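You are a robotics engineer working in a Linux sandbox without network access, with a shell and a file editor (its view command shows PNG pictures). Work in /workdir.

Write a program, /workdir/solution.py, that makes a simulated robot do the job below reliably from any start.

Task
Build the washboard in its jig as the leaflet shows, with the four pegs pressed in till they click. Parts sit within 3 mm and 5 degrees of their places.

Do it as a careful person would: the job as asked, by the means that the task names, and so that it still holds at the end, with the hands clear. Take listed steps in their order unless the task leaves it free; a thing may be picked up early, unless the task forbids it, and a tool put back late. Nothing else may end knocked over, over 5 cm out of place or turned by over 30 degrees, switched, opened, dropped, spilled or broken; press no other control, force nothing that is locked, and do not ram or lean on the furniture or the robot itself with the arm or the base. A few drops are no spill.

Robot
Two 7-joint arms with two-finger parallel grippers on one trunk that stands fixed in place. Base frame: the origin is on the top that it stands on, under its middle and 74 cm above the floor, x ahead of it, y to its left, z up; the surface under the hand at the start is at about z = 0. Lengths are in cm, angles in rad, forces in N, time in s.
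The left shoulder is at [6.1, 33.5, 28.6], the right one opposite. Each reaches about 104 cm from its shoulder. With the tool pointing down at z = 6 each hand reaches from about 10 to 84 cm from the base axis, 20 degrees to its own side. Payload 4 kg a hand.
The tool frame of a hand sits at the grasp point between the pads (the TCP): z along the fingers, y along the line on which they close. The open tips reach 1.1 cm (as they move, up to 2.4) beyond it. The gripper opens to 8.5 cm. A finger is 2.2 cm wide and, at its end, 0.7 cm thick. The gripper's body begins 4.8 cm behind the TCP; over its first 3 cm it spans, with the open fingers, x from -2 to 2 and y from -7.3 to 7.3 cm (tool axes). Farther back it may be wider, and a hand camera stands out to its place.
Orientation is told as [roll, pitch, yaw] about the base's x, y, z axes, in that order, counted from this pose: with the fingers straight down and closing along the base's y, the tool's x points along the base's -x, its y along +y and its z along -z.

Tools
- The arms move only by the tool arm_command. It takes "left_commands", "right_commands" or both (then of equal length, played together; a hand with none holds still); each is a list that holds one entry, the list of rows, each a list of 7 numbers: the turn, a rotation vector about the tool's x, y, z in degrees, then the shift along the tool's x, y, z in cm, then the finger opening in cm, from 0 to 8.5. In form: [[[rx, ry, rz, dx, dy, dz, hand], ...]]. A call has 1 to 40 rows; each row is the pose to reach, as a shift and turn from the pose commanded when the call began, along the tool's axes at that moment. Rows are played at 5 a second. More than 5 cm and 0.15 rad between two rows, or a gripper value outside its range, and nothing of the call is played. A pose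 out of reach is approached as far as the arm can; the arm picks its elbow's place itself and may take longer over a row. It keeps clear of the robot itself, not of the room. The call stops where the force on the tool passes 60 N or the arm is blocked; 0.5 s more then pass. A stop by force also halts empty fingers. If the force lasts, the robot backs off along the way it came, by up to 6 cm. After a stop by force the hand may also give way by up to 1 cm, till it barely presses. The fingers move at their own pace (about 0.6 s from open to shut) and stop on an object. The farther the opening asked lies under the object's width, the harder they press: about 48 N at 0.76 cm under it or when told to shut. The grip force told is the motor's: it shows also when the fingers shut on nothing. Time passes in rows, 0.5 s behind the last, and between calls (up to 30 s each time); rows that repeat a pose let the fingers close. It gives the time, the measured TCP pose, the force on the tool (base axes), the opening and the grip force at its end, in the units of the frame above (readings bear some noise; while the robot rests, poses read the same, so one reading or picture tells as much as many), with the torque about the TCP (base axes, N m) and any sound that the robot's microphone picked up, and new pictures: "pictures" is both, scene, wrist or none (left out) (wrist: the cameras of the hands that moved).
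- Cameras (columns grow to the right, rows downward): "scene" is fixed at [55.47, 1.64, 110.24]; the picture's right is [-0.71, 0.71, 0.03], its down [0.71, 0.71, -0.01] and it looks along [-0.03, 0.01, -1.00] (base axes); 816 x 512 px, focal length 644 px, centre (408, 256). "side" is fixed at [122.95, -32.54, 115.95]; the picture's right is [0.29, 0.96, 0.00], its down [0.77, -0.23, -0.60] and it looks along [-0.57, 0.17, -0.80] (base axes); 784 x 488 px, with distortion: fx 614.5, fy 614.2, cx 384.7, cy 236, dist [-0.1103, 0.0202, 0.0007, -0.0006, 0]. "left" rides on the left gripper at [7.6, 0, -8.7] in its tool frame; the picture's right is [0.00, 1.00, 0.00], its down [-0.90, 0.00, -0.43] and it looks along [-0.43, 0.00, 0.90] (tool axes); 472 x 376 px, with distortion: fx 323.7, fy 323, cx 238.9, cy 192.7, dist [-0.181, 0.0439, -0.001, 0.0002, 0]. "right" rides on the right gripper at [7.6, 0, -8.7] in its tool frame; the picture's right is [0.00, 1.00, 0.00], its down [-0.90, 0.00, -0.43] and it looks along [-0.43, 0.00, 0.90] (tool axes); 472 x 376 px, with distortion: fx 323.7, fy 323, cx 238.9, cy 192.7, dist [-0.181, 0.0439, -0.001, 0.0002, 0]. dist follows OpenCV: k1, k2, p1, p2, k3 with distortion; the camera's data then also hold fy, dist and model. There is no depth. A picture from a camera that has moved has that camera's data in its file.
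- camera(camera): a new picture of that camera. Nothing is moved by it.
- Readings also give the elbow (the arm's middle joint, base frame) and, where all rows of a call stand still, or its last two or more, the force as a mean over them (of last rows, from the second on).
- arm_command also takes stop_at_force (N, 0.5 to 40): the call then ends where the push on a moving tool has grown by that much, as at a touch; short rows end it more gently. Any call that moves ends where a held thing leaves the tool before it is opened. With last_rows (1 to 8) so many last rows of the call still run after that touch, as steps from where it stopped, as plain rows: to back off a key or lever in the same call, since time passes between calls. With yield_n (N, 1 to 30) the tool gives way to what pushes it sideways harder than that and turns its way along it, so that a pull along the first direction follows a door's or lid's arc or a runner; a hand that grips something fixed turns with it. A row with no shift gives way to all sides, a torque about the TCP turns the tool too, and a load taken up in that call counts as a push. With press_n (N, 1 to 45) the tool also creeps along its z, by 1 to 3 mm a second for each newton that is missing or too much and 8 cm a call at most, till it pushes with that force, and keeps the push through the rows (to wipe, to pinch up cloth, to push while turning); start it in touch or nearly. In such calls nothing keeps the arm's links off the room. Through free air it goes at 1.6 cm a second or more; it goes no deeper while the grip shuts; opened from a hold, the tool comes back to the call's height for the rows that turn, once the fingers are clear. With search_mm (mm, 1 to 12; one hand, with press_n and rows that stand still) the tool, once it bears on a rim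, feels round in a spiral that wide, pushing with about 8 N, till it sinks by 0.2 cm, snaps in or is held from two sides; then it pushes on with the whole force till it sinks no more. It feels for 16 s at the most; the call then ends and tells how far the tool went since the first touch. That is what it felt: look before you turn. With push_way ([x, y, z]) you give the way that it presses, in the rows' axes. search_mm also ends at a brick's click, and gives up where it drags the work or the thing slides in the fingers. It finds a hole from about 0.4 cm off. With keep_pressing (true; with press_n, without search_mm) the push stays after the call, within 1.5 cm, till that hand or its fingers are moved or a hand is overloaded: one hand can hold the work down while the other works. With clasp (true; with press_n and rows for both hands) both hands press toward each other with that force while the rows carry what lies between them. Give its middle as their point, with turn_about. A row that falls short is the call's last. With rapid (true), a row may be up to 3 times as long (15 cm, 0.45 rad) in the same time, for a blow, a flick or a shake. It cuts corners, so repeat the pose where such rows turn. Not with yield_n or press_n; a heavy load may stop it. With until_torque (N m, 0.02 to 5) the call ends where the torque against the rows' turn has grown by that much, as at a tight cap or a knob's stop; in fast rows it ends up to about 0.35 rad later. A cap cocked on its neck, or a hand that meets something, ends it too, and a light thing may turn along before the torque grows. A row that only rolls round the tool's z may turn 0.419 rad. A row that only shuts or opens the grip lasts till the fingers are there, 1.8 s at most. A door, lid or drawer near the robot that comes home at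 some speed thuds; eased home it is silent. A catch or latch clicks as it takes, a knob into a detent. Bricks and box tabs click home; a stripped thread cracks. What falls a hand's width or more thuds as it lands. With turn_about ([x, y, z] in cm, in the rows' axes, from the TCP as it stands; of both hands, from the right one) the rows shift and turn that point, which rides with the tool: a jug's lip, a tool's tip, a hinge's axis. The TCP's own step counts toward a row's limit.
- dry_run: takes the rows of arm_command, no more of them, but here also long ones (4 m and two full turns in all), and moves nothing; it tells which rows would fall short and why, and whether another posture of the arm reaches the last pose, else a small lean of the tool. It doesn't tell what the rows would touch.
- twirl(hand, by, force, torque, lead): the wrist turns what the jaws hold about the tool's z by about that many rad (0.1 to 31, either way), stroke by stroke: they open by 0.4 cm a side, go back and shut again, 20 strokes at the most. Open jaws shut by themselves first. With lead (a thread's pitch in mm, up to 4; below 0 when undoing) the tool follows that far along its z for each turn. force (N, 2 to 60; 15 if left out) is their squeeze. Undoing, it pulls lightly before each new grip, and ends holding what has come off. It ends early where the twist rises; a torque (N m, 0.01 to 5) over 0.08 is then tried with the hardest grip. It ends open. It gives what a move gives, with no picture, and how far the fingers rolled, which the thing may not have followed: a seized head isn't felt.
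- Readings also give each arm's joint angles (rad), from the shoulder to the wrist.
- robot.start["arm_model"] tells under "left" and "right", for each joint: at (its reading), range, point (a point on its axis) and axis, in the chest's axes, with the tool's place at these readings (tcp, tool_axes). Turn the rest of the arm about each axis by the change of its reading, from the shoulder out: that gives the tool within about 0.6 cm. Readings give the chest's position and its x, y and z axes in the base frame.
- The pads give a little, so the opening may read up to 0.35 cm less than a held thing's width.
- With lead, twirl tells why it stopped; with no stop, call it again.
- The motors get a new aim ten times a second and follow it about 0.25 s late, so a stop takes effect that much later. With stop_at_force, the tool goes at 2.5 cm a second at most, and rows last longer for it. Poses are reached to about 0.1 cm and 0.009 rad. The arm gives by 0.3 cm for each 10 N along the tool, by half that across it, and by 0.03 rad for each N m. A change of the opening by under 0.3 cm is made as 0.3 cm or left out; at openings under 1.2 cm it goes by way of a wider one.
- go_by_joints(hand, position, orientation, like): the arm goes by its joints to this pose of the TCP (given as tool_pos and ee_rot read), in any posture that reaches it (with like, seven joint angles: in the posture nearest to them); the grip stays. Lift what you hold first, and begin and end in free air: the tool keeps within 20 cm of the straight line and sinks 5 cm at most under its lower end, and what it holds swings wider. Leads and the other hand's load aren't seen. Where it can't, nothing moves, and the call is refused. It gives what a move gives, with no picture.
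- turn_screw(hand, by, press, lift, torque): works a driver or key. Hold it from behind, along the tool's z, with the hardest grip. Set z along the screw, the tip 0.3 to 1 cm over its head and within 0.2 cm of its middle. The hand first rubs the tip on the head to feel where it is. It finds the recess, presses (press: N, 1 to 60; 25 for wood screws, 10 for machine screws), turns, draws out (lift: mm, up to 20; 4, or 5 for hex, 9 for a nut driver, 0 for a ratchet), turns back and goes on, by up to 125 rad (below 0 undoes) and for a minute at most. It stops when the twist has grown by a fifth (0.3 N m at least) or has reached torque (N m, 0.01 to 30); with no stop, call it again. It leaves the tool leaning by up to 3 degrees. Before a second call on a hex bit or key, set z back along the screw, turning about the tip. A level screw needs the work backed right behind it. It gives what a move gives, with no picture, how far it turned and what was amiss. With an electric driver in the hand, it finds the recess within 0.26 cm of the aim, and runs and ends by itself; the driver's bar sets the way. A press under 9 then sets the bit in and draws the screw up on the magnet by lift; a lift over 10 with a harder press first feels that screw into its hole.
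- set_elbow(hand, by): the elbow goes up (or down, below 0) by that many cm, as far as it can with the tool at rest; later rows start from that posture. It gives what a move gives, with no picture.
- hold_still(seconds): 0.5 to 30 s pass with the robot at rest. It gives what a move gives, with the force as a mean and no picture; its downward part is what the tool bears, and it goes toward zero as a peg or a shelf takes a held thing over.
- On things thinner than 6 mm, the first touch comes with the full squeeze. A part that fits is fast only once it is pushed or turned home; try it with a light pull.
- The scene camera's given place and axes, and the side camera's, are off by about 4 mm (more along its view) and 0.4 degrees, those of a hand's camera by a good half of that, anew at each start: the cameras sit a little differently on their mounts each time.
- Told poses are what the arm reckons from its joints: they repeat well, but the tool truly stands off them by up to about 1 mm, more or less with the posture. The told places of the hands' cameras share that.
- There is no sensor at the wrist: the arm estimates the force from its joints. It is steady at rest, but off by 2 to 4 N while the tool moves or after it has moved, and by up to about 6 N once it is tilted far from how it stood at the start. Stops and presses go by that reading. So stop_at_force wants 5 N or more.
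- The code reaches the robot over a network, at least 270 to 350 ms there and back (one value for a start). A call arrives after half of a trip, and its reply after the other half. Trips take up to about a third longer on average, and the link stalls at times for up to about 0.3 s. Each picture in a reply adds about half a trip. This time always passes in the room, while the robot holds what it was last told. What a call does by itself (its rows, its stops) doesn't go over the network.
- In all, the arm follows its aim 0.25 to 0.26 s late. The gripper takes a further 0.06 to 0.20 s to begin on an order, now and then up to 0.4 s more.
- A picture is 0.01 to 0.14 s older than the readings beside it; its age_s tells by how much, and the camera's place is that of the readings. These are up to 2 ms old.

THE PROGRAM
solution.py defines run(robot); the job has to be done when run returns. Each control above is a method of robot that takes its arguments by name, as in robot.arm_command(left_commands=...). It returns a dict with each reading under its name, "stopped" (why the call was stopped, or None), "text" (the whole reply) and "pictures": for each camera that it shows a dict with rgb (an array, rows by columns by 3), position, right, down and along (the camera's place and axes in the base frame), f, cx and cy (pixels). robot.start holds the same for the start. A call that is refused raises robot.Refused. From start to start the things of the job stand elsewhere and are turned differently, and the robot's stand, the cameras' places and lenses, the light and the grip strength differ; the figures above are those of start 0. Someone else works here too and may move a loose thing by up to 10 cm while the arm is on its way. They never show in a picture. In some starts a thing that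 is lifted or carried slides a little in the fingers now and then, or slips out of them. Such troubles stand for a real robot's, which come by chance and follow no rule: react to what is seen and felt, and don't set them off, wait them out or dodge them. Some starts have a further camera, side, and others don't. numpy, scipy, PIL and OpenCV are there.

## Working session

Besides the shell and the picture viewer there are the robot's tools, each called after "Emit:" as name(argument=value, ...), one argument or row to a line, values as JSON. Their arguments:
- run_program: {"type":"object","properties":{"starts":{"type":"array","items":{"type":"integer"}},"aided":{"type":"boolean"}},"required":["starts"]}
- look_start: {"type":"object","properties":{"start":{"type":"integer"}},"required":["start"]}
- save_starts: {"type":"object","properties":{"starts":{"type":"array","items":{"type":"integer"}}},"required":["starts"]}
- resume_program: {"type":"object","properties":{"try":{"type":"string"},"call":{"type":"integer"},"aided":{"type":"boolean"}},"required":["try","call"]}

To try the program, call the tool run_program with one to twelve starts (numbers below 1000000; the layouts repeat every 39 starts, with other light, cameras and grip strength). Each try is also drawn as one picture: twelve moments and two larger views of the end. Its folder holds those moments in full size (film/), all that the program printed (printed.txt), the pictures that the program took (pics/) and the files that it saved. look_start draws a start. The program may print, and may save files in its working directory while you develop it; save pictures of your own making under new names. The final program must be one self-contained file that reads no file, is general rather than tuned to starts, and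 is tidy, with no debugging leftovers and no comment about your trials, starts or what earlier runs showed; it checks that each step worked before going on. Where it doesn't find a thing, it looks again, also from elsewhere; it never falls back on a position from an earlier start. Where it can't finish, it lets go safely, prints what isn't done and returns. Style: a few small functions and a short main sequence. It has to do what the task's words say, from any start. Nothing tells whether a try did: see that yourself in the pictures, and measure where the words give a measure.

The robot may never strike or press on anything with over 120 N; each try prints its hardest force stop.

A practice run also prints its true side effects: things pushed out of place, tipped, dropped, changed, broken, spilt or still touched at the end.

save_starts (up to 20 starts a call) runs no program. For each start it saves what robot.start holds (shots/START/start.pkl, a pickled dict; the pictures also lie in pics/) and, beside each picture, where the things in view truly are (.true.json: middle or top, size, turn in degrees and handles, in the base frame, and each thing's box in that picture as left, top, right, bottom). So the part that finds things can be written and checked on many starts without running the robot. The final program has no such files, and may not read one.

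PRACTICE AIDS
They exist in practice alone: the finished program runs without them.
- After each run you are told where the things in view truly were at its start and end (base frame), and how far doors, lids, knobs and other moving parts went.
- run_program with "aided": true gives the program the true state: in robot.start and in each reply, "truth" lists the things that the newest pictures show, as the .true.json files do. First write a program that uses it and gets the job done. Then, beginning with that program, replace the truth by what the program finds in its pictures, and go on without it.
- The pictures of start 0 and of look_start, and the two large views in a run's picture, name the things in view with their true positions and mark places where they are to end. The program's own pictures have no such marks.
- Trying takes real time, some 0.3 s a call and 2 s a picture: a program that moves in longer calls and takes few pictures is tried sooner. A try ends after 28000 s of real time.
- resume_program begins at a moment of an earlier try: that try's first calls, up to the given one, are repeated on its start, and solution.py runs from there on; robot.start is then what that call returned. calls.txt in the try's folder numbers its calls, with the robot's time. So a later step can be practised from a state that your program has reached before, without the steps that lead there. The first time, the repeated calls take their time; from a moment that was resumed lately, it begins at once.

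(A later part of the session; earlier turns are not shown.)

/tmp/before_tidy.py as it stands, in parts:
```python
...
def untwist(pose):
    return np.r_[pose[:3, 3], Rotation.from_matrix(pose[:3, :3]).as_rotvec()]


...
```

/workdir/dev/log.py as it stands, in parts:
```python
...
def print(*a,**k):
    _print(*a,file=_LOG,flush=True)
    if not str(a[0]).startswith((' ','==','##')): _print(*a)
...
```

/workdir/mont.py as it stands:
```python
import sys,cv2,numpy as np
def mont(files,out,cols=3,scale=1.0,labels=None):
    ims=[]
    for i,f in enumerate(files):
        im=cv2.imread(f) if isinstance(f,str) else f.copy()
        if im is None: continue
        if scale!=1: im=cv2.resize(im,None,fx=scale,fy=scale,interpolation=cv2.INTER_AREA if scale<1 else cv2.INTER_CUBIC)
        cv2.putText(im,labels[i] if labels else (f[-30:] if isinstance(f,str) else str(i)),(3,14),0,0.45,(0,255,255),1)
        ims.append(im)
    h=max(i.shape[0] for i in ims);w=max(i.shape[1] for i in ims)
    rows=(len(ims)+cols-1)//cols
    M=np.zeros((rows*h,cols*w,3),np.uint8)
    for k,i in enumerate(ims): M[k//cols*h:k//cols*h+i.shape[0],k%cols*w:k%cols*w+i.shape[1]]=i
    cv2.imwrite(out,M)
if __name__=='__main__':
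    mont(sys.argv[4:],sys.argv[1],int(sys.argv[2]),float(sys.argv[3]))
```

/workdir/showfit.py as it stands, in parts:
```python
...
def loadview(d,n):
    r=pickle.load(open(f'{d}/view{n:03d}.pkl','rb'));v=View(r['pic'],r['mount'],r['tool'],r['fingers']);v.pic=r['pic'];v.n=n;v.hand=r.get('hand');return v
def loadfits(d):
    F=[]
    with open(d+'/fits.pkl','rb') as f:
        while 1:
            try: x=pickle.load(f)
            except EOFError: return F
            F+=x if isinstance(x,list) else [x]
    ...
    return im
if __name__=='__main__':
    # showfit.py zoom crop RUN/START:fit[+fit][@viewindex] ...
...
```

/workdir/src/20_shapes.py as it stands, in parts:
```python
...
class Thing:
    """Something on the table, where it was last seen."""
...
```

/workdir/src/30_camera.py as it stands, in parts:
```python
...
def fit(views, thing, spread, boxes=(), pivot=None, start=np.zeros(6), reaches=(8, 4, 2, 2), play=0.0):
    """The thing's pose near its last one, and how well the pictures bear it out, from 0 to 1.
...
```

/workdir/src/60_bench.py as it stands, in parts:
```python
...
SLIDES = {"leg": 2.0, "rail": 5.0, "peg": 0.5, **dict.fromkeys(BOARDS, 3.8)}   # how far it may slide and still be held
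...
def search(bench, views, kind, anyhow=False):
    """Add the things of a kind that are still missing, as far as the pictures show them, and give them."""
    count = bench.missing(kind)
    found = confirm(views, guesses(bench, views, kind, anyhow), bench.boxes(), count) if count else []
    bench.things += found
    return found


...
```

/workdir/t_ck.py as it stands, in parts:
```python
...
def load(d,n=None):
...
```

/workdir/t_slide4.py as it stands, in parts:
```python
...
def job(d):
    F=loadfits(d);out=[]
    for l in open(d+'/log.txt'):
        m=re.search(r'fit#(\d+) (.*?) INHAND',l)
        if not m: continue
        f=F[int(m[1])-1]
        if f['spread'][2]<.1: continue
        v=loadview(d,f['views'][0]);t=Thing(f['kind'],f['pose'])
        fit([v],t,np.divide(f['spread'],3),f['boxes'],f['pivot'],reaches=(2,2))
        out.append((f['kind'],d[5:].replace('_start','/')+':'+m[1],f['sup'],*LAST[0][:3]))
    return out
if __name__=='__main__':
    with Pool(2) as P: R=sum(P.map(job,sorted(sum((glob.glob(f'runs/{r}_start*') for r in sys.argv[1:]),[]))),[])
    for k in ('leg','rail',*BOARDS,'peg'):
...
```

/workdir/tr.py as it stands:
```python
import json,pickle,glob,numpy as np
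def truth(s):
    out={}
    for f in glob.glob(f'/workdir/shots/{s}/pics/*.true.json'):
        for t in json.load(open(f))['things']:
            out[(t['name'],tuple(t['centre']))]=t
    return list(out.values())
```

```bash
cd /workdir; cat src/80_pegs.py src/90_main.py; cat src/40_arm.py
```

```text
# ---------------------------------------------------------------- pegs


def start_peg(bench, seat):
    """Put a peg so far into the hole that it stays there; gives the peg."""
    arm = bring(bench, seat)
    peg, arm.load.built = arm.load, True
    release(arm)
    return peg


def above_peg(bench, peg):
    """The arm that is easiest with its shut fingers just over the peg, and its pose there."""
    poses = frame(peg.pose[:3, 3] + (PEG_HALF + tip_reach(0) + 0.8) * UP) @ np.array(AROUND) @ DOWN
    costs = {(arm, k): distance(arm.aim, pose) / 100 + angle_between(arm.aim, pose) / 10 - min(room, 0.5)
             for arm in bench.arms for k, (pose, room) in enumerate(zip(poses, arm.posture(poses)[3]))}
    arm, k = min(costs, key=costs.get)
    return arm, poses[k]


def press(bench, peg, hole):
    """Press the peg with the shut fingers, harder and harder, till it clicks."""
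    arm, above = above_peg(bench, peg)
    home = hole.pose[2, 3] + PEG_HALF + tip_reach(0) - 0.04
    arm.opening = 0
    bench.travel(arm, arm.raised(above, 2))
    arm.settle(above, np.array([tip_reach(0) * UP]))
    if arm.feel(shift(z=home - 0.7 - above[2, 3]) @ arm.aim, 6):
        raise Stuck("there is no peg in the hole", peg)
    for force in (20, 32, 45):
        arm.play([arm.aim] * 10, press_n=force)
        clicked = "snap" in str(arm.reply.get("heard"))
        if clicked:
            break
    peg.pressed = abs(arm.pose[2, 3] - home) < (0.4 if clicked else 0.15)
    peg.pose = hole.pose @ shift(z=0.1)
    arm.go(shift(z=2) @ above)
    if not peg.pressed:
        raise Stuck("the peg does not go home", peg)


# ---------------------------------------------------------------- the job

ATTEMPTS = 8                                       # at one step of the leaflet


def in_jig(jig):
    return Seat("leg", [jig], lambda: jig.pose @ shift(z=JIG_TOP + 1), [np.eye(4)], 1.2, (-15, 15))


def in_mortise(leg, x):
    return Seat("rail", [leg], lambda: leg.pose @ shift(x, z=1 + RAIL_BODY), EITHER_WAY, RAIL_END - RAIL_BODY)


def lined_up(things, spots, z):
    """The level pose, z higher than the things, whose x axis best has them at these spots."""
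    places = np.array([thing.pose[:3, 3] for thing in things])
    along = (spots - np.mean(spots)) @ places
    return level(*places.mean(0) + z * UP, np.arctan2(along[1], along[0])) @ shift(-np.mean(spots))


def in_grooves(kind, rails):
    spots = np.array([-0.5, 0.5]) * distance(rails[0].pose, rails[1].pose)
    height = BOARD_HALF_HEIGHT - RAIL_BODY
    return Seat(kind, rails, lambda: lined_up(rails, spots, height), EITHER_WAY, RAIL_BODY + RAIL_END, spots)


def on_tenons(holes):
    """The leg sticks just short of the rails' shoulders while it is held, and settles once it is let go."""
    depth = RAIL_END - RAIL_BODY
    return Seat("leg", holes, lambda: lined_up(holes, MORTISES, 1 - depth), [shift(z=0.4)], depth, MORTISES)


def in_hole(hole, depth=0.5):
    """A peg that is only started."""
    return Seat("peg", [hole], lambda: hole.pose @ shift(z=PEG_HALF - depth), AROUND, depth)


def build(bench):
    """Do those steps of the leaflet that are still to do."""
    def fill(seat, step=put_in):
        return built_in(bench, seat) or step(bench, seat)

    if bench.missing("jig"):
        raise Stuck("the jig is not to be found")
    leg = fill(in_jig(*bench.all("jig")))
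    rails = [fill(in_mortise(leg, x)) for x in MORTISES]
    fill(in_grooves("head board", rails[:2]))
    fill(in_grooves("ribbed panel", rails[2:]))
    holes = [Thing("hole", rail.pose @ shift(z=RAIL_END)) for rail in rails]
    fill(on_tenons(holes))
    if not bench.all("peg"):
        survey(bench)
    for hole in holes:
        peg = fill(in_hole(hole), start_peg)
        if not peg.pressed:
            press(bench, peg, hole)


def attempt(step, bench, *more):
    """Run a step; if it does not work out, say why and give False."""
    try:
        step(bench, *more)
        return True
    except (Stuck, bench.robot.Refused) as trouble:
        print(trouble)
        if isinstance(trouble, Stuck) and trouble.astray:
            bench.forget(trouble.astray)
        return False


def put_back(bench, arm):
    """Put the load back where it was taken."""
    part = arm.load
    if part.fallen or part.kind == "leg":
        set_down(bench, arm, part.source)
    else:
        insert(bench, arm, Seat(part.kind, [], lambda: part.source, [], 2.4), np.eye(4))
        release(arm)


def let_go(bench, arm):
    """Lower the load till something bears it, and let it go."""
    part = arm.load
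    arm.feel(shift(z=-box_points(part.boxes())[:, 2].min()) @ arm.aim, 6, step=0.3)
    part.fallen = True
    release(arm)


def withdraw(bench, arm):
    """Raise the empty hand and bring it to rest."""
    if arm.opening == 0:
        arm.set_opening(min(arm.gap + SPARE, OPEN))
    arm.rise_to(32)
    if not attempt(Bench.rest, bench, arm):
        arm.rise_to(44)
        arm.go_by_joints(bench.lookout(arm, 0))


def back_off(bench):
    """Put back what a hand holds, and bring both arms to rest."""
    for arm in bench.arms:
        for step in (put_back, let_go):
            if arm.load:
                attempt(step, bench, arm)
    for arm in bench.arms:
        if distance(arm.aim, bench.lookout(arm, 0)) > 1:
            attempt(withdraw, bench, arm)


def still_to_do(bench):
    done = [thing.kind for thing in bench.things if thing.built and (thing.kind != "peg" or thing.pressed)]
    left = {kind: COUNTS.get(kind, 1) - done.count(kind) for kind in ("leg", "rail", *BOARDS, "peg")}
    return ", ".join(f"{count} x {kind}" for kind, count in left.items() if count)


def finish(bench):
    """Build, and after each trouble look the table over and go on, as long as that leads somewhere."""
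    failures = Counter()
    while failures[still_to_do(bench)] < ATTEMPTS:
        back_off(bench)
        if attempt(survey, bench) and attempt(build, bench):
            break
        failures[still_to_do(bench)] += 1
    back_off(bench)
    print(f"not in place: {still_to_do(bench)}" if still_to_do(bench) else "the washboard is built")


def run(robot):
    bench = Bench(robot)
    attempt(Bench.wake, bench)
    finish(bench)
# ---------------------------------------------------------------- arms

DOWN = frame(axes=np.diag([-1.0, 1.0, -1.0]))   # the tool at roll, pitch and yaw 0
OPEN = 8.5
CARRY = 8.0                                     # loads go this high over the table, in case they slide in the fingers


def tip_reach(opening):
    """How far the finger tips reach beyond the TCP."""
    return np.interp(opening, [0, 2.5, 4.5, 6.5, 8.5], [2.4, 2.33, 2.12, 1.72, 1.1])


def finger_boxes(opening):
    """What the fingers hide from the hand's camera, in the tool's frame."""
    tip, half = tip_reach(opening), opening / 2
    return [box((0, side * y, z), size) for side in (-1, 1) for y, z, size in (
        (half + 0.35, tip - 1.9, (1.15, 0.45, 2.0)), (half + 1.0, tip - 2.3, (0.95, 0.45, 1.8)),
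        (half + 1.9, tip - 5.6, (1.9, 1.9, 2.1)))]


def hand_balls(opening):
    """Balls (x, y, z, radius) that stand for the fingers and for the rest of the hand, in the tool's frame."""
    tip, half = tip_reach(opening), opening / 2
    finger = [(x, half + y, tip - z, 0.04) for x in np.linspace(-1.1, 1.1, 5)
              for y, z in ((0, 0), (0.7, 0), (0, 0.7), (1.3, 0.7), (0, 1.5), (1.3, 1.5))]
    finger += [(x, half + 0.65, tip - z, 0.7) for x in (-0.5, 0.5) for z in (2.2, 3.2)]
    finger += [(x, y, z, 1.0) for x in (-0.8, 0.8) for y, z in (
        (half + 1.0, tip - 4.5), (half + 2.2, tip - 4.8), (3.2 + 0.7 * half, tip - 6.5), (5.4 + 0.25 * half, -6.8))]
    body = [(0, 0, -6.9, 2.1), (-4.2, 0, -10, 2.6), (8, 0, -10, 2.5), (6, -2.5, -15, 3), (6, 2.5, -15, 3)]
    body += [(0, 0, -z, 4.3 if z < 20 else 5.5) for z in (11, 15, 19, 23, 27, 31)]
    return np.r_[finger, np.multiply(finger, [1, -1, 1, 1])], np.array(body)


class Arm:
    """One arm: its readings, its reach and its plain moves."""

    def __init__(self, robot, hand):
        self.robot, self.hand, self.reply = robot, hand, robot.start
        self.aim, self.opening = self.pose, OPEN
        self.camera = inv(self.pose) @ View(robot.start["pictures"][hand]).told
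        self.mount = np.eye(4)               # the camera's true pose in its told one
        self.load, self.hold = None, None    # what is in the hand, and its pose in the tool's frame
        self.width = 0.0                     # of the load, between the fingers
        model = robot.start["arm_model"][hand]
        shoulder, elbow, wrist = np.array(model["point"])[[1, 3, 5]]
        self.shoulder = shoulder + robot.start["chest position"]
        self.lengths = norm(elbow - shoulder), norm(wrist - elbow), norm(model["tcp"] - wrist)
        self.signs, turned = [], np.eye(3)
        for axis, angle in zip(model["axis"], model["at"]):
            straight = turned.T @ axis
            self.signs.append(np.sign(straight.sum()))
            turned = turned @ turn(*straight * angle)[:3, :3]

    def reading(self, name):
        return self.reply[f"{self.hand}_{name}"]

    @property
    def pose(self):
        return frame(self.reading("tool_pos"), Rotation.from_euler("xyz", self.reading("ee_rot")).as_matrix()) @ DOWN

    @property
    def gap(self):
        return self.reading("finger_gap")

    def posture(self, poses):
        """For an array of tool poses, with the elbow up: joint angles, elbow, wrist, and room left in the joints."""
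        upper, fore, hand = self.lengths
        wrist = poses[:, :3, 3] - hand * poses[:, :3, 2]
        out = wrist - self.shoulder
        span, bearing = norm(out, axis=1), np.arctan2(out[:, 1], out[:, 0])
        bend = np.arccos(np.clip((span ** 2 - upper ** 2 - fore ** 2) / (2 * upper * fore), -1, 1))
        lean = np.arccos(out[:, 2] / span) - np.arctan2(fore * np.sin(bend), upper + fore * np.cos(bend))
        elbow = self.shoulder + Rotation.from_euler("ZY", np.c_[bearing, lean]).apply(upper * UP)
        rest = Rotation.from_euler("ZY", np.c_[bearing, lean + bend]).inv().as_matrix() @ poses[:, :3, :3]
        roll, flex = np.arctan2(rest[:, 1, 2], rest[:, 0, 2]), np.arccos(np.clip(rest[:, 2, 2], -1, 1))
        spin = np.arctan2(-rest[:, 2, 1], rest[:, 2, 0])
        room = np.min([(upper + fore - 0.9 - span) / 10, (span - 30) / 10, (norm(out[:, :2], axis=1) - 12) / 10,
                       1.9 - np.abs(roll), flex - 0.35, 1.97 - flex, 2.8 - np.abs(spin)], axis=0)
        return np.c_[bearing, lean, 0 * lean, bend, roll, flex, spin] * self.signs, elbow, wrist, room

    def across(self, poses):
        """For an array of tool poses: a cost for reaching over to the other arm's side."""
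        return np.maximum(0, -np.sign(self.shoulder[1]) * poses[:, 1, 3] - 15) / 20

    def drawn_in(self, poses):
        """The poses, with those beyond the arm's reach moved level toward the shoulder."""
        upper, fore, hand = self.lengths
        out = poses[:, :3, 3] - hand * poses[:, :3, 2] - self.shoulder
        radius = norm(out[:, :2], axis=1)
        limit = np.sqrt(np.maximum((upper + fore - 1.0) ** 2 - out[:, 2] ** 2, 1)) - 0.6 * np.maximum(out[:, 2] - 27, 0)
        poses = poses.copy()
        poses[:, :2, 3] -= out[:, :2] * np.maximum(0, 1 - limit / radius)[:, None]
        return poses

    def raised(self, pose, by):
        return self.drawn_in((shift(z=by) @ pose)[None])[0]

    def clearance(self, poses, opening, boxes, carried=np.zeros((0, 3))):
        """For an array of tool poses: how near hand, arm and carried points come to the boxes."""
        _, elbow, wrist, _ = self.posture(poses)
        links = np.stack([elbow + (end - elbow) * k for end in (wrist, self.shoulder) for k in (0.2, 0.4, 0.6, 0.8)], 1)
        free = gaps(links, 5, boxes)
        for balls in filter(len, (*hand_balls(opening), np.pad(carried, ((0, 0), (0, 1))))):
            centres = balls[:, :3] @ poses[:, :3, :3].transpose(0, 2, 1) + poses[:, None, :3, 3]
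            free = np.minimum(free, gaps(centres, balls[:, 3], boxes))
        return free

    def play(self, poses, **options):
        """Run through the poses; True if nothing stopped the arm."""
        for first in range(0, len(poses), 24):
            changes = np.array([untwist(inv(self.aim) @ pose) for pose in poses[first:first + 24]])
            openings = np.full(len(changes), min(self.opening, OPEN))
            rows = np.c_[np.degrees(changes[:, 3:]), changes[:, :3], openings].tolist()
            self.reply = self.robot.arm_command(**{f"{self.hand}_commands": [rows]}, **options)
            done = not self.reply["stopped"] and "out of reach" not in self.reply["text"]
            self.aim = poses[first:first + 24][-1] if done and "press_n" not in options else self.pose
            if self.load:
                self.load.pose = self.pose @ self.hold
                if self.gap < min(0.7, self.width / 2):
                    lost, self.load = self.load, None
                    raise Stuck(f"the {lost.kind} slipped out of the hand", lost)
            if not done:
                return False
        return True

    def arrive(self, poses):
        """Run through poses in free air, and learn from where the arm ends how its aim lies."""
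        turned = np.cumsum([angle_between(a, b) for a, b in zip([self.aim, *poses], poses)])
        for stretch in np.split(np.array([*poses, poses[-1]]), np.flatnonzero(np.diff(turned // 1.0)) + 1):
            start = self.aim
            if not self.play(stretch):
                why = self.reply["stopped"] or "out of reach"
                self.retrace([start, *stretch])
                raise Stuck(f"the {self.hand} arm was stopped on its way: {why}")
            if turned[-1] > 0.3 and abs(self.reading("joint angles")[2]) > 0.3:     # turning the hand lowers the elbow
                self.reply = self.robot.set_elbow(hand=self.hand, by=15)
        error = untwist(inv(self.aim) @ self.pose)
        self.aim = self.aim @ twist(error * (1 if norm(error[:3]) > 0.2 else 0.4))

    def retrace(self, way):
        """Go back a little along the poses by which the arm came to a stop."""
        reached = np.argmin([distance(pose, self.aim) + 30 * angle_between(pose, self.aim) for pose in way])
        back = [self.aim, *way[:max(reached, 1)][::-1][:3]]
        self.play([pose for a, b in zip(back, back[1:]) for pose in line(a, b, 2.5)])

    def go(self, pose, step=2.5):
        self.arrive(line(self.aim, pose, step))

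    def rise_to(self, height):
        self.play(line(self.aim, self.raised(self.aim, max(0, height - self.aim[2, 3])), 2.5))

    def load_boxes(self):
        return placed(self.hold, self.load.shape.boxes) if self.load else []

    def way_to(self, pose, boxes):
        return route(self, self.aim, pose, boxes, max(self.gap, self.opening), self.load_boxes())

    def travel(self, pose, boxes):
        poses = self.way_to(pose, boxes)
        if poses is None:
            raise Stuck(f"the {self.hand} arm has no free way")
        self.arrive(poses)

    def feel(self, pose, force, step=0.12):
        """Move gently to the pose; True if it met no such force."""
        return self.play(line(self.aim, pose, step), stop_at_force=force)

    def settle(self, pose, tips):
        """Hover at the pose, with the tips (points in the tool's frame) as exactly over their places as may be.

        The arm leaves out very small steps, so each correction is made by way of a larger one.
        """
        places, aim = apply(pose, tips), pose
        about = frame(places.mean(0))
        levers = np.cross(UP, places - places.mean(0))
        for tolerance in np.linspace(0.02, 0.05, 7):
            if not self.play([*line(self.aim, about @ level(0, 0, 0.5, 0.03) @ inv(about) @ aim, 2), aim, aim]):
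                raise Stuck(f"the {self.hand} arm was stopped over its place")
            miss = (places - apply(self.pose, tips)) * [1, 1, 0]
            if norm(miss, axis=1).max() < tolerance:
                return
            yaw = np.sum(levers * miss) / (np.sum(levers ** 2) + 20)
            aim = about @ level(*0.7 * miss.mean(0), 0.7 * yaw) @ inv(about) @ aim

    def set_opening(self, opening):
        self.opening = opening
        self.play([self.aim] * 3)

    def go_by_joints(self, pose):
        angles = Rotation.from_matrix((pose @ DOWN)[:3, :3]).as_euler("xyz")
        self.reply = self.robot.go_by_joints(hand=self.hand, position=pose[:3, 3].tolist(), orientation=angles.tolist(),
                                             like=self.posture(pose[None])[0][0].tolist())
        self.aim = self.pose
        self.go(pose)

    def look(self, at_load=False):
        picture = self.robot.camera(camera=self.hand)["pictures"][self.hand]
        tool = View(picture).told @ inv(self.camera)
        in_front = [*finger_boxes(self.gap), *([] if at_load else self.load_boxes())]
        return View(picture, self.mount, tool, placed(tool, in_front))

    def looking_at(self, point, axes, away):
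        """The tool pose with these axes that has the point in the middle of the picture, so far away."""
        camera = frame(axes=axes[:3, :3]) @ self.camera
        return frame(point - away * camera[:3, 2] - camera[:3, 3], axes[:3, :3])


def lean_and_yaw(pose):
    lean = swing(-UP, pose[:3, 2])
    return lean, heading(turn(*-lean) @ pose @ DOWN)


def arch(start, end, height, winding):
    """Poses that rise to a height, cross over while they turn the given way round, and come down."""
    (lean, yaw), (end_lean, end_yaw) = lean_and_yaw(start), lean_and_yaw(end)
    spin = wrap(end_yaw - yaw) + 2 * np.pi * winding
    top, end_top = shift(z=height - start[2, 3]) @ start, shift(z=height - end[2, 3]) @ end
    count = int(max(distance(top, end_top) / 2.5, (abs(spin) + norm(end_lean - lean)) / 0.13)) + 1
    across = [frame(top[:3, 3] + k * (end_top - top)[:3, 3]) @ turn(*lean + k * (end_lean - lean))
              @ turn(z=yaw + k * spin) @ DOWN for k in np.linspace(0, 1, count + 1)[1:]]
    return np.array([*line(start, top, 2.5), *across, *line(end_top, end, 2.5)])


def route(arm, start, end, boxes, opening, load=(), margins=(1.5, 0.5, 0.2)):
    """A free way from one tool pose to another, as low as may be; None if there is none.

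    load is the boxes of what the hand carries, in the tool's frame.
    """
    carried = box_points(load)
    lowest = max(start[2, 3], end[2, 3])
    if len(carried) and norm((end - start)[:2, 3]) > 9:
        lowest = max(lowest, start[2, 3] + CARRY - apply(start, carried)[:, 2].min())
    heights = [*np.arange(lowest, max(lowest, 42) + 1, 3), *np.arange(lowest - 5, 22, -5)]
    spin = wrap(lean_and_yaw(end)[1] - lean_and_yaw(start)[1])
    for margin, height, winding in product(margins, heights, (0, -np.sign(spin))):
        poses = arm.drawn_in(arch(start, end, height, winding))
        poses[-1] = end
        if arm.posture(poses)[3].min() < min(0, arm.posture(start[None])[3][0]) - 0.1:
            continue
        from_ends = np.minimum(*(norm(poses[:, :3, 3] - pose[:3, 3], axis=1) for pose in (start, end)))
        if np.all(arm.clearance(poses, opening, boxes, carried) > np.minimum(margin, 0.25 * from_ends - 0.3)):
            return [pose for a, b in zip([start, *poses], poses) for pose in line(a, b, 4.5, 0.14)]
    return None
```

```bash
cd /workdir; cat t_slide3.py; cat offline.py; cat dev/log.py | head -80; ls runs | sed 's/_start.*//' | sort | uniq -c | tail -12
```

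```text
from showfit import *
ims=[];L=[]
for a in sys.argv[1:]:
    r,k=a.split(':');d=rundir(r);f=loadfits(d)[int(k)-1];v=loadview(d,f['views'][0]);t=Thing(f['kind'],f['prior'])
    slides=[(0,0,-by,0,0,0) for by in np.arange(.4,SLIDES[t.kind],.4)]
    p,s=refit([v],t,f['spread'],f['boxes'],f['pivot'],slides)
    print(a,'new %.2f'%s,untwist(inv(f['pivot'])@p@inv(t.pose)@f['pivot']))
    res=[(fit([v],t,f['spread'],f['boxes'],f['pivot'],np.array([x,0,-z,0,0,0.]))) for x in(-.5,0,.5) for z in np.arange(.4,3.8,.4)]
    for q,u in sorted(res,key=lambda r:-r[1])[:4]: print('    %.2f'%u,untwist(inv(f['pivot'])@q@inv(t.pose)@f['pivot']))
    ims.append(draw(v,[(t,p,f['boxes'])],2)[:,272:672]);L.append(a)
mont(ims,'/workdir/v/a.png',4,1,L)
"""dev helpers: the program's code in a namespace + fake robot from saved starts"""
import sys,pickle,numpy as np,cv2,glob,os,time
exec(''.join(open(f).read() for f in sorted(glob.glob('/workdir/src/[0-9]*.py'))))
from tr import truth
from mont import mont
np.set_printoptions(precision=2,suppress=True,linewidth=200)
class Fake:
    Refused=Exception
    def __init__(s,n): s.start=pickle.load(open(f'/workdir/shots/{n%39}/start.pkl','rb'))
NAMES={'washboard jig':'jig','washboard leg':'leg','washboard rail':'rail','washboard leaflet':'leaflet','rail board':'rail tray','leg board':'leg tray'}
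def true_poses(s):
    out=[]
    for t in truth(s%39):
        k=NAMES.get(t['name'],t['name']);c=list(t['centre'])
        if k in('jig','leaflet','rail tray','leg tray','panel board','pen pot'): c[2]=0
        out.append((k,level(*c,np.radians(t['yaw'])),t))
    return out
def bgr(im): return np.clip(im,0,255).astype(np.uint8)[:,:,::-1].copy()
def survey_views(d,tag='survey',mounts=None):
    V=[]
    for r in pickle.load(open(d+'/survey.pkl','rb')):
        if tag in (None,r['tag']):
            v=View(r['pic'],mounts[r['hand']] if mounts else np.eye(4),r['tool'],placed(r['tool'],finger_boxes(r['gap'])));v.hand=r['hand'];v.pic=r['pic'];V.append(v)
    return V
def calib(views,things,others=[],verbose=False):
    x=np.zeros(6+3*len(things))
    def poses(x): return [t.pose@level(*x[6+3*k:8+3*k],0,x[8+3*k]) for k,t in enumerate(things)]
    for reaches in ((6,4),(3,2),(2,2)):
        P=poses(x)
        for v in views: v.pose=v.told@twist(x[:6])
        items=[(v,k,sighting(v,t,P[k],[b for o in things+others if o is not t for b in o.boxes()])) for v in views for k,t in enumerate(things)]
        items=[i for i in items if len(i[2][1])>10]
        def pf(x):
            M=twist(x[:6]);P=poses(x)
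            return [inv(v.told@M)@P[k] for v,k,_ in items]
        x,sup=align([i[2] for i in items],pf,[.25]*3+[.005]*3+[.3,.3,.03]*len(things),x,reaches)
    return x,sup

# ======== DEV HOOKS
import pickle as _pk, os as _os
_print=print;_LOG=open('log.txt','w')
def print(*a,**k):
    _print(*a,file=_LOG,flush=True)
    if not str(a[0]).startswith((' ','==','##')): _print(*a)
np.set_printoptions(precision=2,suppress=True,linewidth=200)
_N=[0]; _B=[None]
def _s(T):
    u=untwist(T); return '[%.2f %.2f %.2f | %.1f %.1f %.1f]'%(*u[:3],*np.degrees(u[3:]))
def _t(T):
    l,y=lean_and_yaw(T); return '[%.2f %.2f %.2f | lean %.1f %.1f yaw %.1f]'%(*T[:3,3],*np.degrees(l[:2]),np.degrees(y))
_play=Arm.play
def _logplay(self,poses,**o):
    try: ok=_play(self,poses,**o)
    except Stuck as e: ok=e
    r=self.reply;h=self.hand
    ex=[l for l in r['text'].split('\n') if not l.startswith(('left_','right_','time','chest','left joints allow','right joints allow','stops so'))]
    e=untwist(inv(poses[-1])@self.pose)
    print('  t%.0f %s n%d %s err[%.2f %.2f %.2f|%.1f %.1f %.1f] F%s T%s gap %.2f/%.0f q3=%.1f q7=%.1f'%(r['time'],h[0],len(poses),_t(self.pose),*e[:3],*np.degrees(e[3:]),r[h+'_contact_force'],r[h+'_ft_torque'],self.gap,r[h+'_grasp_force'],r[h+'_joint angles'][2],r[h+'_joint angles'][6]),o or '',' | '.join(ex)[:400])
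    if isinstance(ok,Stuck): raise ok
    return ok
Arm.play=_logplay
_look=Arm.look
def _loglook(self,*a,**k):
    v=_look(self,*a,**k);_N[0]+=1;v.n=_N[0];v.saved=1
    _pk.dump(dict(pic=v.pic,mount=inv(v.told)@v.pose,tool=v.tool,fingers=v.fingers,hand=self.hand),open('view%03d.pkl'%v.n,'wb'))
    return v
Arm.look=_loglook
_vinit=View.__init__
def _loginit(self,picture,*a,**k):
    _vinit(self,picture,*a,**k);self.pic=picture
View.__init__=_loginit
_F=[0]
_FITS=[];_QUIET=[0];_INH=[0]
_ml=Bench.measure_load
def _logml(self,*a,**k):
    _INH[0]=1
    try: return _ml(self,*a,**k)
    finally: _INH[0]=0
Bench.measure_load=_logml

class _Counted:
    def __init__(s,robot,n=0): s._r=robot;s.n=n;s.start=robot.start;s.Refused=robot.Refused
    def __getattr__(s,k):
        f=getattr(s._r,k)
        def g(*a,**kw):
            s.n+=1;r=f(*a,**kw)
            if k in('set_elbow','go_by_joints'): h=kw['hand'];print('  t%.0f'%r['time'],k,h,'q3=%.2f'%r[h+'_joint angles'][2],r[h+'_tool_pos'],r[h+'_elbow'],r['stopped'],' | '.join(l for l in r['text'].split('\n') if not l.startswith(('left_','right_','time','chest')))[:200])
            return r
        return g
def checkpoint(bench):
    r=bench.robot
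    def strip(o): return {k:v for k,v in vars(o).items() if k not in('robot','arms','shape')}
    things=[(t.kind,strip(t)) for t in bench.things]
    st=dict(things=things,arms=[{**strip(a),'reply':{k:v for k,v in a.reply.items() if k not in('pictures','truth')},'load':bench.things.index(a.load) if a.load else None} for a in bench.arms],n=r.n,bench=dict(tried=bench.tried,leads=bench.leads,refuted=[(t.kind,t.pose) for t in bench.refuted],hints=[(t.kind,t.pose) for t in bench.hints]))
    _pk.dump(st,open('ck%03d.pkl'%r.n,'wb'));print('== checkpoint',r.n,[t.kind for t in bench.things if t.built][-1:])
def restore(robot,st):
    b=Bench.__new__(Bench);b.robot=_Counted(robot,st['n']);b.things=[];b.arms=[];b.leads={};b.refuted=[];b.hints=[];b.tried=[];vars(b).update(st.get('bench',{}))
    for k in('refuted','hints'): setattr(b,k,[Thing(*x) for x in getattr(b,k)])
    for k,d in st['things']:
        t=Thing(k,d['pose']);vars(t).update(d);b.things.append(t)
    for d in st['arms']:
        a=Arm.__new__(Arm);a.width=0;vars(a).update(d);a.robot=b.robot;a.load=None if d['load'] is None else b.things[d['load']];b.arms.append(a)
    return b

_Bi=Bench.__init__
def _binit(self,robot): _Bi(self,_Counted(robot))
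Bench.__init__=_binit
def _ck(name):
    f=globals()[name]
    def g(bench,*a,**k):
        checkpoint(bench);print('####',name,*[x.kind for x in a if hasattr(x,'kind')][:1]);return f(bench,*a,**k)
    globals()[name]=g
for _n in ('put_in','start_peg','press','survey'): _ck(_n)
def _quiet(name):
    f=globals()[name]
    def g(*a,**k):
        _QUIET[0]+=1
      8 022
      1 023
      1 024
      6 025
     10 026
      1 027
     12 028
     12 029
     12 030
     12 031
      1 032
     12 033
```

```bash
cd /workdir; cat > t_slide6.py <<'EOF'
"""replay logged in-hand fits whose near fit is weak: V0 (slides), V1 (sideways + y support counted for far starts)"""
from showfit import *
import offline,re
from multiprocessing import Pool
_al=offline.align;LAST=[0]
def al(*a,**k):
    r=_al(*a,**k);LAST[0]=r[1];return r
offline.align=al
def job(d):
    F=loadfits(d);out=[]
    for l in open(d+'/log.txt'):
        m=re.search(r'fit#(\d+) (.*?) INHAND',l)
        if not m: continue
        f=F[int(m[1])-1]
        if f['spread'][2]<.1 or f['kind']=='peg': continue
        v=loadview(d,f['views'][0]);t=Thing(f['kind'],f['prior']);sp=f['spread']
        p0,s0=fit([v],t,np.divide(sp,3),f['boxes'],f['pivot'],reaches=(2.5,2,2));y0=LAST[0][1]
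        if s0>=.65: continue
        res=[]
        for x in (0,-.5,.5):
            for z in np.arange(0,SLIDES[t.kind],.4):
                LAST[0]=np.zeros(6)
                p,s=fit([v],t,sp,f['boxes'],f['pivot'],np.array([x,0,-z,0,0,0.]))
                u=untwist(inv(f['pivot'])@p@inv(t.pose)@f['pivot'])
                res.append((x,z,s,LAST[0][1],u))
        out.append((d[5:].replace('_start','/')+':'+m[1],t.kind,s0,y0,f['sup'],res))
    return out
if __name__=='__main__':
    with Pool(2) as P: R=sum(P.map(job,sorted(sum((glob.glob(f'runs/{r}_start*') for r in sys.argv[1:]),[]))),[])
    pickle.dump(R,open('v/slide6.pkl','wb'))
    print(len(R))
EOF
time OMP_NUM_THREADS=1 timeout 570 python3 t_slide6.py 028 029 030 031 033
```

```text
385
real	1m17.036s
user	2m20.616s
sys	0m0.988s
```

```bash
cd /workdir; cat > t_slide7.py <<'EOF'
import pickle,numpy as np
np.set_printoptions(precision=2,suppress=True,linewidth=200)
R=pickle.load(open('v/slide6.pkl','rb'))
def choose(s0,c):
    s,u=max(c,key=lambda r:r[0])
    return (s,u) if s>s0+.1 else (s0,None)
def f(r): return '%.2f %s'%(r[0],'near' if r[1] is None else '(x%+.1f z%+.1f r%+.0f)'%(r[1][0],r[1][2],np.degrees(r[1][4])))
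n=0
for name,kind,s0,y0,old,res in R:
    v0=choose(s0,[(s,u) for x,z,s,y,u in res if x==0])
    v1=choose(s0,[(s if (x,z)==(0,0) else min(s,y),u) for x,z,s,y,u in res])
    v2=choose(s0,[(s if (x,z)==(0,0) else min(s,y+.2),u) for x,z,s,y,u in res])
    def same(a,b):
        if (a[0]>.4)!=(b[0]>.4): return False
        if a[0]<=.4: return True
        if a[1] is None or b[1] is None: return a[1] is b[1]
        return np.abs(a[1]-b[1])[:3].max()<.15
    if not(same(v0,v1) and same(v0,v2)):
        n+=1;print(name,kind,'near %.2f y%.2f logged %.2f'%(s0,y0,old),'| V0',f(v0),'| V1',f(v1),'| V2',f(v2))
print(n,len(R))
EOF
python3 t_slide7.py
```

```text
028/40:80 head board near 0.35 y0.72 logged 1.00 | V0 1.00 (x+0.2 z-1.2 r+1) | V1 0.95 (x-0.0 z-1.0 r+0) | V2 1.00 (x+0.2 z-1.2 r+1)
028/42:71 rail near 0.60 y0.85 logged 0.60 | V0 0.60 near | V1 0.74 (x+0.0 z-0.1 r+1) | V2 0.76 (x+0.0 z-0.1 r+1)
028/45:8 leg near 0.63 y1.00 logged 0.63 | V0 0.63 near | V1 1.00 (x-0.0 z+0.0 r+0) | V2 1.00 (x-0.0 z+0.0 r+0)
028/48:47 rail near 0.63 y0.93 logged 0.63 | V0 0.63 near | V1 0.76 (x-0.0 z+0.1 r-0) | V2 0.76 (x-0.0 z+0.1 r-0)
028/52:57 head board near 0.36 y1.00 logged 0.36 | V0 0.36 near | V1 0.90 (x-0.0 z+0.4 r+0) | V2 0.98 (x+0.2 z-0.2 r+1)
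028/52:58 head board near 0.36 y0.96 logged 0.36 | V0 0.36 near | V1 0.75 (x+0.3 z-0.2 r+2) | V2 0.95 (x+0.3 z-0.2 r+2)
028/56:75 head board near 0.65 y0.92 logged 0.65 | V0 0.65 near | V1 0.88 (x+0.0 z+0.0 r+3) | V2 1.00 (x+0.0 z+0.0 r+3)
029/15:57 rail near 0.57 y0.75 logged 0.57 | V0 0.57 near | V1 0.57 near | V2 0.76 (x-0.1 z+0.1 r+1)
029/18:18 rail near 0.57 y0.74 logged 0.57 | V0 0.57 near | V1 0.72 (x+0.0 z-0.1 r+1) | V2 0.72 (x+0.0 z-0.1 r+1)
029/18:28 rail near 0.55 y0.86 logged 0.55 | V0 0.55 near | V1 0.79 (x-0.0 z-0.0 r+1) | V2 0.79 (x-0.0 z-0.0 r+1)
029/18:37 rail near 0.54 y0.82 logged 0.54 | V0 0.54 near | V1 0.84 (x-0.0 z-0.0 r+1) | V2 0.87 (x-0.0 z-0.0 r+1)
029/18:38 rail near 0.51 y0.78 logged 0.51 | V0 0.51 near | V1 0.73 (x+0.0 z-0.1 r+1) | V2 0.73 (x+0.0 z-0.1 r+1)
029/18:76 head board near 0.35 y1.00 logged 1.00 | V0 1.00 (x+0.2 z-0.2 r+1) | V1 1.00 (x+0.2 z-0.2 r+1) | V2 1.00 (x+0.0 z+0.3 r+1)
029/19:58 head board near 0.52 y1.00 logged 0.52 | V0 0.52 near | V1 0.98 (x-0.0 z+0.4 r+0) | V2 1.00 (x-0.0 z+0.4 r+0)
029/35:84 head board near 0.00 y0.00 logged 0.00 | V0 0.41 (x-0.1 z-1.0 r+1) | V1 0.90 (x-0.0 z-0.0 r-1) | V2 0.91 (x-0.0 z-0.0 r-1)
029/9:39 rail near 0.46 y0.65 logged 0.46 | V0 0.46 near | V1 0.67 (x+0.0 z-0.0 r+0) | V2 0.75 (x+0.0 z-0.0 r+0)
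030/100:60 head board near 0.38 y1.00 logged 0.38 | V0 0.38 near | V1 0.90 (x+0.2 z-0.2 r+1) | V2 1.00 (x+0.2 z-0.2 r+1)
030/100:61 head board near 0.51 y1.00 logged 0.67 | V0 0.67 (x+0.0 z-0.0 r+0) | V1 0.89 (x+0.3 z-0.2 r+2) | V2 1.00 (x+0.3 z-0.2 r+2)
030/103:36 rail near 0.45 y0.85 logged 0.45 | V0 0.45 near | V1 0.65 (x+0.2 z+0.3 r+2) | V2 0.65 (x+0.2 z+0.3 r+2)
030/103:39 rail near 0.58 y0.84 logged 0.58 | V0 0.58 near | V1 0.79 (x+0.0 z-0.1 r+1) | V2 0.79 (x+0.0 z-0.1 r+1)
030/105:57 head board near 0.41 y0.71 logged 1.00 | V0 1.00 (x+0.2 z-0.7 r+1) | V1 0.90 (x-0.3 z+0.4 r-0) | V2 0.98 (x+0.2 z-0.7 r+1)
030/107:59 head board near 0.40 y0.59 logged 0.99 | V0 0.99 (x-0.2 z-0.2 r+4) | V1 0.84 (x-0.1 z-0.3 r+3) | V2 0.97 (x+0.1 z-0.4 r+2)
030/107:82 head board near 0.18 y0.45 logged 0.96 | V0 0.96 (x-0.7 z-0.7 r+6) | V1 0.85 (x-0.3 z-0.0 r-4) | V2 0.96 (x+0.5 z-1.6 r-2)
030/107:103 head board near 0.33 y0.37 logged 0.33 | V0 0.60 (x-1.5 z-1.1 r+1) | V1 0.33 near | V2 0.58 (x-0.7 z-1.9 r-3)
030/107:104 head board near 0.23 y0.28 logged 0.42 | V0 0.42 (x+0.2 z-0.1 r+2) | V1 0.42 (x-0.3 z-1.7 r-5) | V2 0.50 (x+0.8 z-0.4 r+2)
030/107:105 head board near 0.24 y0.36 logged 0.39 | V0 0.52 (x+0.0 z-2.1 r-0) | V1 0.57 (x+0.0 z-2.1 r-0) | V2 0.68 (x-0.0 z+0.0 r+3)
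030/107:107 head board near 0.15 y0.36 logged 0.26 | V0 0.47 (x-0.9 z-1.7 r-2) | V1 0.33 (x-0.5 z+0.3 r-3) | V2 0.53 (x-1.5 z-1.4 r-3)
030/92:39 rail near 0.47 y0.88 logged 0.47 | V0 0.47 near | V1 0.64 (x-0.0 z+0.5 r+1) | V2 0.64 (x-0.0 z+0.5 r+1)
030/94:58 head board near 0.49 y0.88 logged 0.95 | V0 0.95 (x-0.0 z-0.4 r+0) | V1 0.95 (x-0.0 z-0.4 r+0) | V2 1.00 (x+0.2 z-0.5 r+1)
030/99:49 rail near 0.55 y0.82 logged 0.55 | V0 0.55 near | V1 0.86 (x-0.0 z-0.0 r+1) | V2 0.92 (x-0.0 z-0.0 r+1)
031/112:57 head board near 0.25 y0.66 logged 1.00 | V0 1.00 (x+0.0 z-0.7 r+0) | V1 0.99 (x-0.2 z+0.1 r+0) | V2 1.00 (x+0.0 z-0.7 r+0)
031/115:74 head board near 0.37 y0.82 logged 1.00 | V0 1.00 (x+0.3 z-0.9 r+2) | V1 0.90 (x-0.3 z+0.2 r-0) | V2 1.00 (x+0.3 z-0.9 r+2)
031/116:18 rail near 0.48 y0.77 logged 0.48 | V0 0.48 near | V1 0.64 (x-0.0 z+0.5 r+1) | V2 0.64 (x-0.0 z+0.5 r+1)
031/116:27 rail near 0.42 y0.79 logged 0.66 | V0 0.66 (x-0.0 z+0.0 r-0) | V1 0.73 (x+0.0 z+0.5 r+1) | V2 0.73 (x+0.0 z+0.5 r+1)
031/116:28 rail near 0.48 y0.85 logged 0.48 | V0 0.48 near | V1 0.68 (x+0.0 z-0.0 r+1) | V2 0.68 (x+0.0 z-0.0 r+1)
031/116:36 rail near 0.48 y0.77 logged 0.48 | V0 0.48 near | V1 0.61 (x-0.0 z+0.1 r-0) | V2 0.61 (x-0.0 z+0.1 r-0)
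031/116:47 rail near 0.47 y0.79 logged 0.47 | V0 0.47 near | V1 0.62 (x-0.0 z+0.5 r+1) | V2 0.62 (x-0.0 z+0.5 r+1)
031/117:59 head board near 0.61 y0.92 logged 0.61 | V0 0.61 near | V1 0.97 (x+0.1 z+0.0 r+2) | V2 1.00 (x+0.1 z+0.0 r+2)
031/131:4 leg near 0.24 y0.97 logged 0.36 | V0 0.36 (x+0.1 z-0.1 r-0) | V1 0.48 (x-0.0 z+0.1 r-1) | V2 0.48 (x-0.0 z+0.1 r-1)
031/131:54 head board near 0.43 y0.97 logged 1.00 | V0 1.00 (x-0.4 z+0.1 r+3) | V1 1.00 (x-0.2 z-0.0 r+2) | V2 1.00 (x-0.4 z+0.1 r+3)
031/131:75 leg near 0.56 y0.82 logged 0.56 | V0 0.56 near | V1 0.66 (x+0.1 z-0.0 r-0) | V2 0.66 (x+0.1 z-0.0 r-0)
031/147:43 rail near 0.62 y0.93 logged 0.62 | V0 0.62 near | V1 0.78 (x-0.0 z+0.0 r-0) | V2 0.78 (x-0.0 z+0.0 r-0)
033/157:82 ribbed panel near 0.43 y0.36 logged 0.43 | V0 0.55 (x+0.1 z-2.7 r+0) | V1 0.95 (x-0.7 z-2.8 r-0) | V2 0.98 (x-0.7 z-2.8 r-0)
033/159:48 rail near 0.50 y0.89 logged 0.50 | V0 0.50 near | V1 0.69 (x+0.0 z+0.0 r-0) | V2 0.69 (x+0.0 z+0.0 r-0)
033/159:49 rail near 0.48 y0.85 logged 0.48 | V0 0.48 near | V1 0.69 (x-0.0 z-0.0 r+1) | V2 0.69 (x-0.0 z-0.0 r+1)
033/159:57 head board near 0.48 y0.96 logged 0.89 | V0 0.89 (x+0.1 z+0.2 r+1) | V1 0.91 (x+0.3 z-0.2 r+1) | V2 0.91 (x+0.3 z-0.2 r+1)
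033/159:59 head board near 0.43 y0.80 logged 1.00 | V0 1.00 (x-0.2 z-0.1 r+3) | V1 0.92 (x-0.4 z+0.1 r+4) | V2 1.00 (x-0.2 z-0.1 r+3)
033/160:27 rail near 0.32 y0.74 logged 0.32 | V0 0.32 near | V1 0.46 (x+0.1 z+0.4 r+1) | V2 0.48 (x+0.0 z-0.3 r+4)
033/160:37 rail near 0.46 y0.74 logged 0.46 | V0 0.46 near | V1 0.68 (x-0.0 z-0.0 r+1) | V2 0.79 (x-0.0 z-0.0 r+1)
033/160:57 head board near 0.53 y0.97 logged 0.89 | V0 0.89 (x+0.2 z-0.2 r+1) | V1 0.89 (x+0.2 z-0.2 r+1) | V2 0.93 (x-0.1 z+0.5 r+0)
033/164:39 rail near 0.57 y0.86 logged 0.57 | V0 0.57 near | V1 0.69 (x+0.1 z-0.1 r+1) | V2 0.69 (x+0.1 z-0.1 r+1)
033/164:82 leg near 0.53 y1.00 logged 0.53 | V0 0.53 near | V1 0.91 (x-0.0 z+0.0 r-0) | V2 0.91 (x-0.0 z+0.0 r-0)
033/165:16 rail near 0.53 y0.84 logged 0.53 | V0 0.53 near | V1 0.65 (x+0.0 z-0.0 r+0) | V2 0.65 (x+0.0 z-0.0 r+0)
033/165:17 rail near 0.62 y0.80 logged 0.62 | V0 0.62 near | V1 0.76 (x+0.0 z-0.0 r+0) | V2 0.76 (x+0.0 z-0.0 r+0)
033/166:9 leg near 0.63 y1.00 logged 0.63 | V0 0.63 near | V1 0.82 (x-0.0 z-0.0 r+0) | V2 0.82 (x-0.0 z-0.0 r+0)
033/167:26 rail near 0.54 y0.91 logged 0.54 | V0 0.54 near | V1 0.77 (x+0.0 z-0.0 r+0) | V2 0.78 (x+0.0 z-0.0 r+0)
033/171:57 head board near 0.41 y0.72 logged 1.00 | V0 1.00 (x-0.1 z+0.3 r-0) | V1 1.00 (x-0.1 z+0.3 r-0) | V2 1.00 (x+0.3 z-0.6 r+1)
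033/171:58 head board near 0.40 y0.68 logged 1.00 | V0 1.00 (x+0.4 z-0.8 r+1) | V1 0.89 (x+0.1 z-0.7 r-0) | V2 1.00 (x+0.4 z-0.8 r+1)
58 385
```

```bash
cd /workdir; cat > t_slide8.py <<'EOF'
import pickle,numpy as np
R=pickle.load(open('v/slide6.pkl','rb'))
def choose(s0,c):
    s,u,y=max(c,key=lambda r:r[0])
    return (s,u,y) if s>s0+.1 else (s0,None,0)
def f(r): return '%.2f %s'%(r[0],'near' if r[1] is None else 'y%.2f(x%+.1f z%+.1f r%+.0f)'%(r[2],r[1][0],r[1][2],np.degrees(r[1][4])))
def same(a,b):
    if (a[0]>.4)!=(b[0]>.4): return False
    if a[0]<=.4: return True
    if a[1] is None or b[1] is None: return a[1] is b[1]
    return np.abs(a[1]-b[1])[:3].max()<.15
n=0
for name,kind,s0,y0,old,res in R:
    ok=lambda x:x==0 or kind=='ribbed panel'
    vt=choose(s0,[(s,u,y) for x,z,s,y,u in res if x==0 and z<1.99])
    v3=choose(s0,[(s,u,y) for x,z,s,y,u in res if ok(x)])
    v4=choose(s0,[(s if y>.55 or (x,z)==(0,0) else 0,u,y) for x,z,s,y,u in res if ok(x)])
    if not(same(vt,v3) and same(vt,v4)):
        n+=1;print(name,kind,'near %.2f y%.2f logged %.2f'%(s0,y0,old),'| Vt',f(vt),'| V3',f(v3),'| V4',f(v4))
print(n,len(R))
EOF
python3 t_slide8.py
```

```text
028/40:60 head board near 0.11 y0.52 logged 0.47 | Vt 0.47 y0.57(x-0.1 z+0.3 r+3) | V3 1.00 y0.87(x-0.2 z-2.5 r-0) | V4 1.00 y0.87(x-0.2 z-2.5 r-0)
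028/56:60 rail near 0.43 y0.84 logged 0.53 | Vt 0.43 near | V3 0.53 y0.64(x-0.1 z+0.0 r-1) | V4 0.53 y0.64(x-0.1 z+0.0 r-1)
028/70:44 rail near 0.17 y0.34 logged 0.52 | Vt 0.17 near | V3 0.52 y0.59(x-0.4 z-3.1 r-3) | V4 0.52 y0.59(x-0.4 z-3.1 r-3)
029/35:84 head board near 0.00 y0.00 logged 0.00 | Vt 0.00 near | V3 0.41 y0.43(x-0.1 z-1.0 r+1) | V4 0.00 near
029/8:53 rail near 0.02 y0.46 logged 0.65 | Vt 0.27 y0.63(x-0.0 z-1.9 r+0) | V3 0.65 y0.88(x-0.1 z-2.2 r-0) | V4 0.65 y0.88(x-0.1 z-2.2 r-0)
030/103:46 rail near 0.54 y0.86 logged 0.64 | Vt 0.54 near | V3 0.64 y0.85(x-0.0 z+0.0 r-0) | V4 0.64 y0.85(x-0.0 z+0.0 r-0)
030/107:103 head board near 0.33 y0.37 logged 0.33 | Vt 0.33 near | V3 0.60 y0.34(x-1.5 z-1.1 r+1) | V4 0.33 near
030/107:105 head board near 0.24 y0.36 logged 0.39 | Vt 0.39 y0.38(x-0.0 z+0.0 r+1) | V3 0.52 y0.54(x+0.0 z-2.1 r-0) | V4 0.39 y0.38(x-0.0 z+0.0 r+1)
030/107:106 head board near 0.09 y0.34 logged 0.23 | Vt 0.23 y0.29(x-0.0 z+0.0 r+1) | V3 0.60 y0.55(x-1.2 z-0.7 r-2) | V4 0.60 y0.55(x-1.2 z-0.7 r-2)
030/107:107 head board near 0.15 y0.36 logged 0.26 | Vt 0.26 y0.31(x-0.4 z+0.2 r-1) | V3 0.47 y0.26(x-0.9 z-1.7 r-2) | V4 0.15 near
030/108:38 rail near 0.57 y0.79 logged 0.69 | Vt 0.57 near | V3 0.69 y0.81(x+0.0 z-0.0 r+1) | V4 0.69 y0.81(x+0.0 z-0.0 r+1)
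031/131:54 head board near 0.43 y0.97 logged 1.00 | Vt 1.00 y0.93(x+0.0 z-0.2 r+1) | V3 1.00 y0.94(x-0.4 z+0.1 r+3) | V4 1.00 y0.94(x-0.4 z+0.1 r+3)
031/147:44 rail near 0.59 y0.86 logged 0.79 | Vt 0.59 near | V3 0.79 y0.88(x-0.0 z-0.0 r+1) | V4 0.79 y0.88(x-0.0 z-0.0 r+1)
033/157:14 rail near 0.12 y0.40 logged 0.99 | Vt 0.26 y0.46(x+0.4 z-0.3 r+1) | V3 0.99 y0.96(x+0.4 z-3.0 r+1) | V4 0.99 y0.96(x+0.4 z-3.0 r+1)
033/157:82 ribbed panel near 0.43 y0.36 logged 0.43 | Vt 0.43 near | V3 0.98 y0.95(x-0.7 z-2.8 r-0) | V4 0.98 y0.95(x-0.7 z-2.8 r-0)
033/158:31 rail near 0.00 y0.52 logged 0.82 | Vt 0.24 y0.51(x+0.0 z-0.3 r+0) | V3 0.82 y0.90(x-0.1 z-3.8 r-0) | V4 0.82 y0.90(x-0.1 z-3.8 r-0)
033/160:36 rail near 0.35 y0.72 logged 0.46 | Vt 0.35 near | V3 0.46 y0.68(x-0.0 z-0.0 r+0) | V4 0.46 y0.68(x-0.0 z-0.0 r+0)
033/167:17 rail near 0.59 y0.94 logged 0.75 | Vt 0.59 near | V3 0.75 y0.97(x-0.0 z-0.0 r+1) | V4 0.75 y0.97(x-0.0 z-0.0 r+1)
18 385
```

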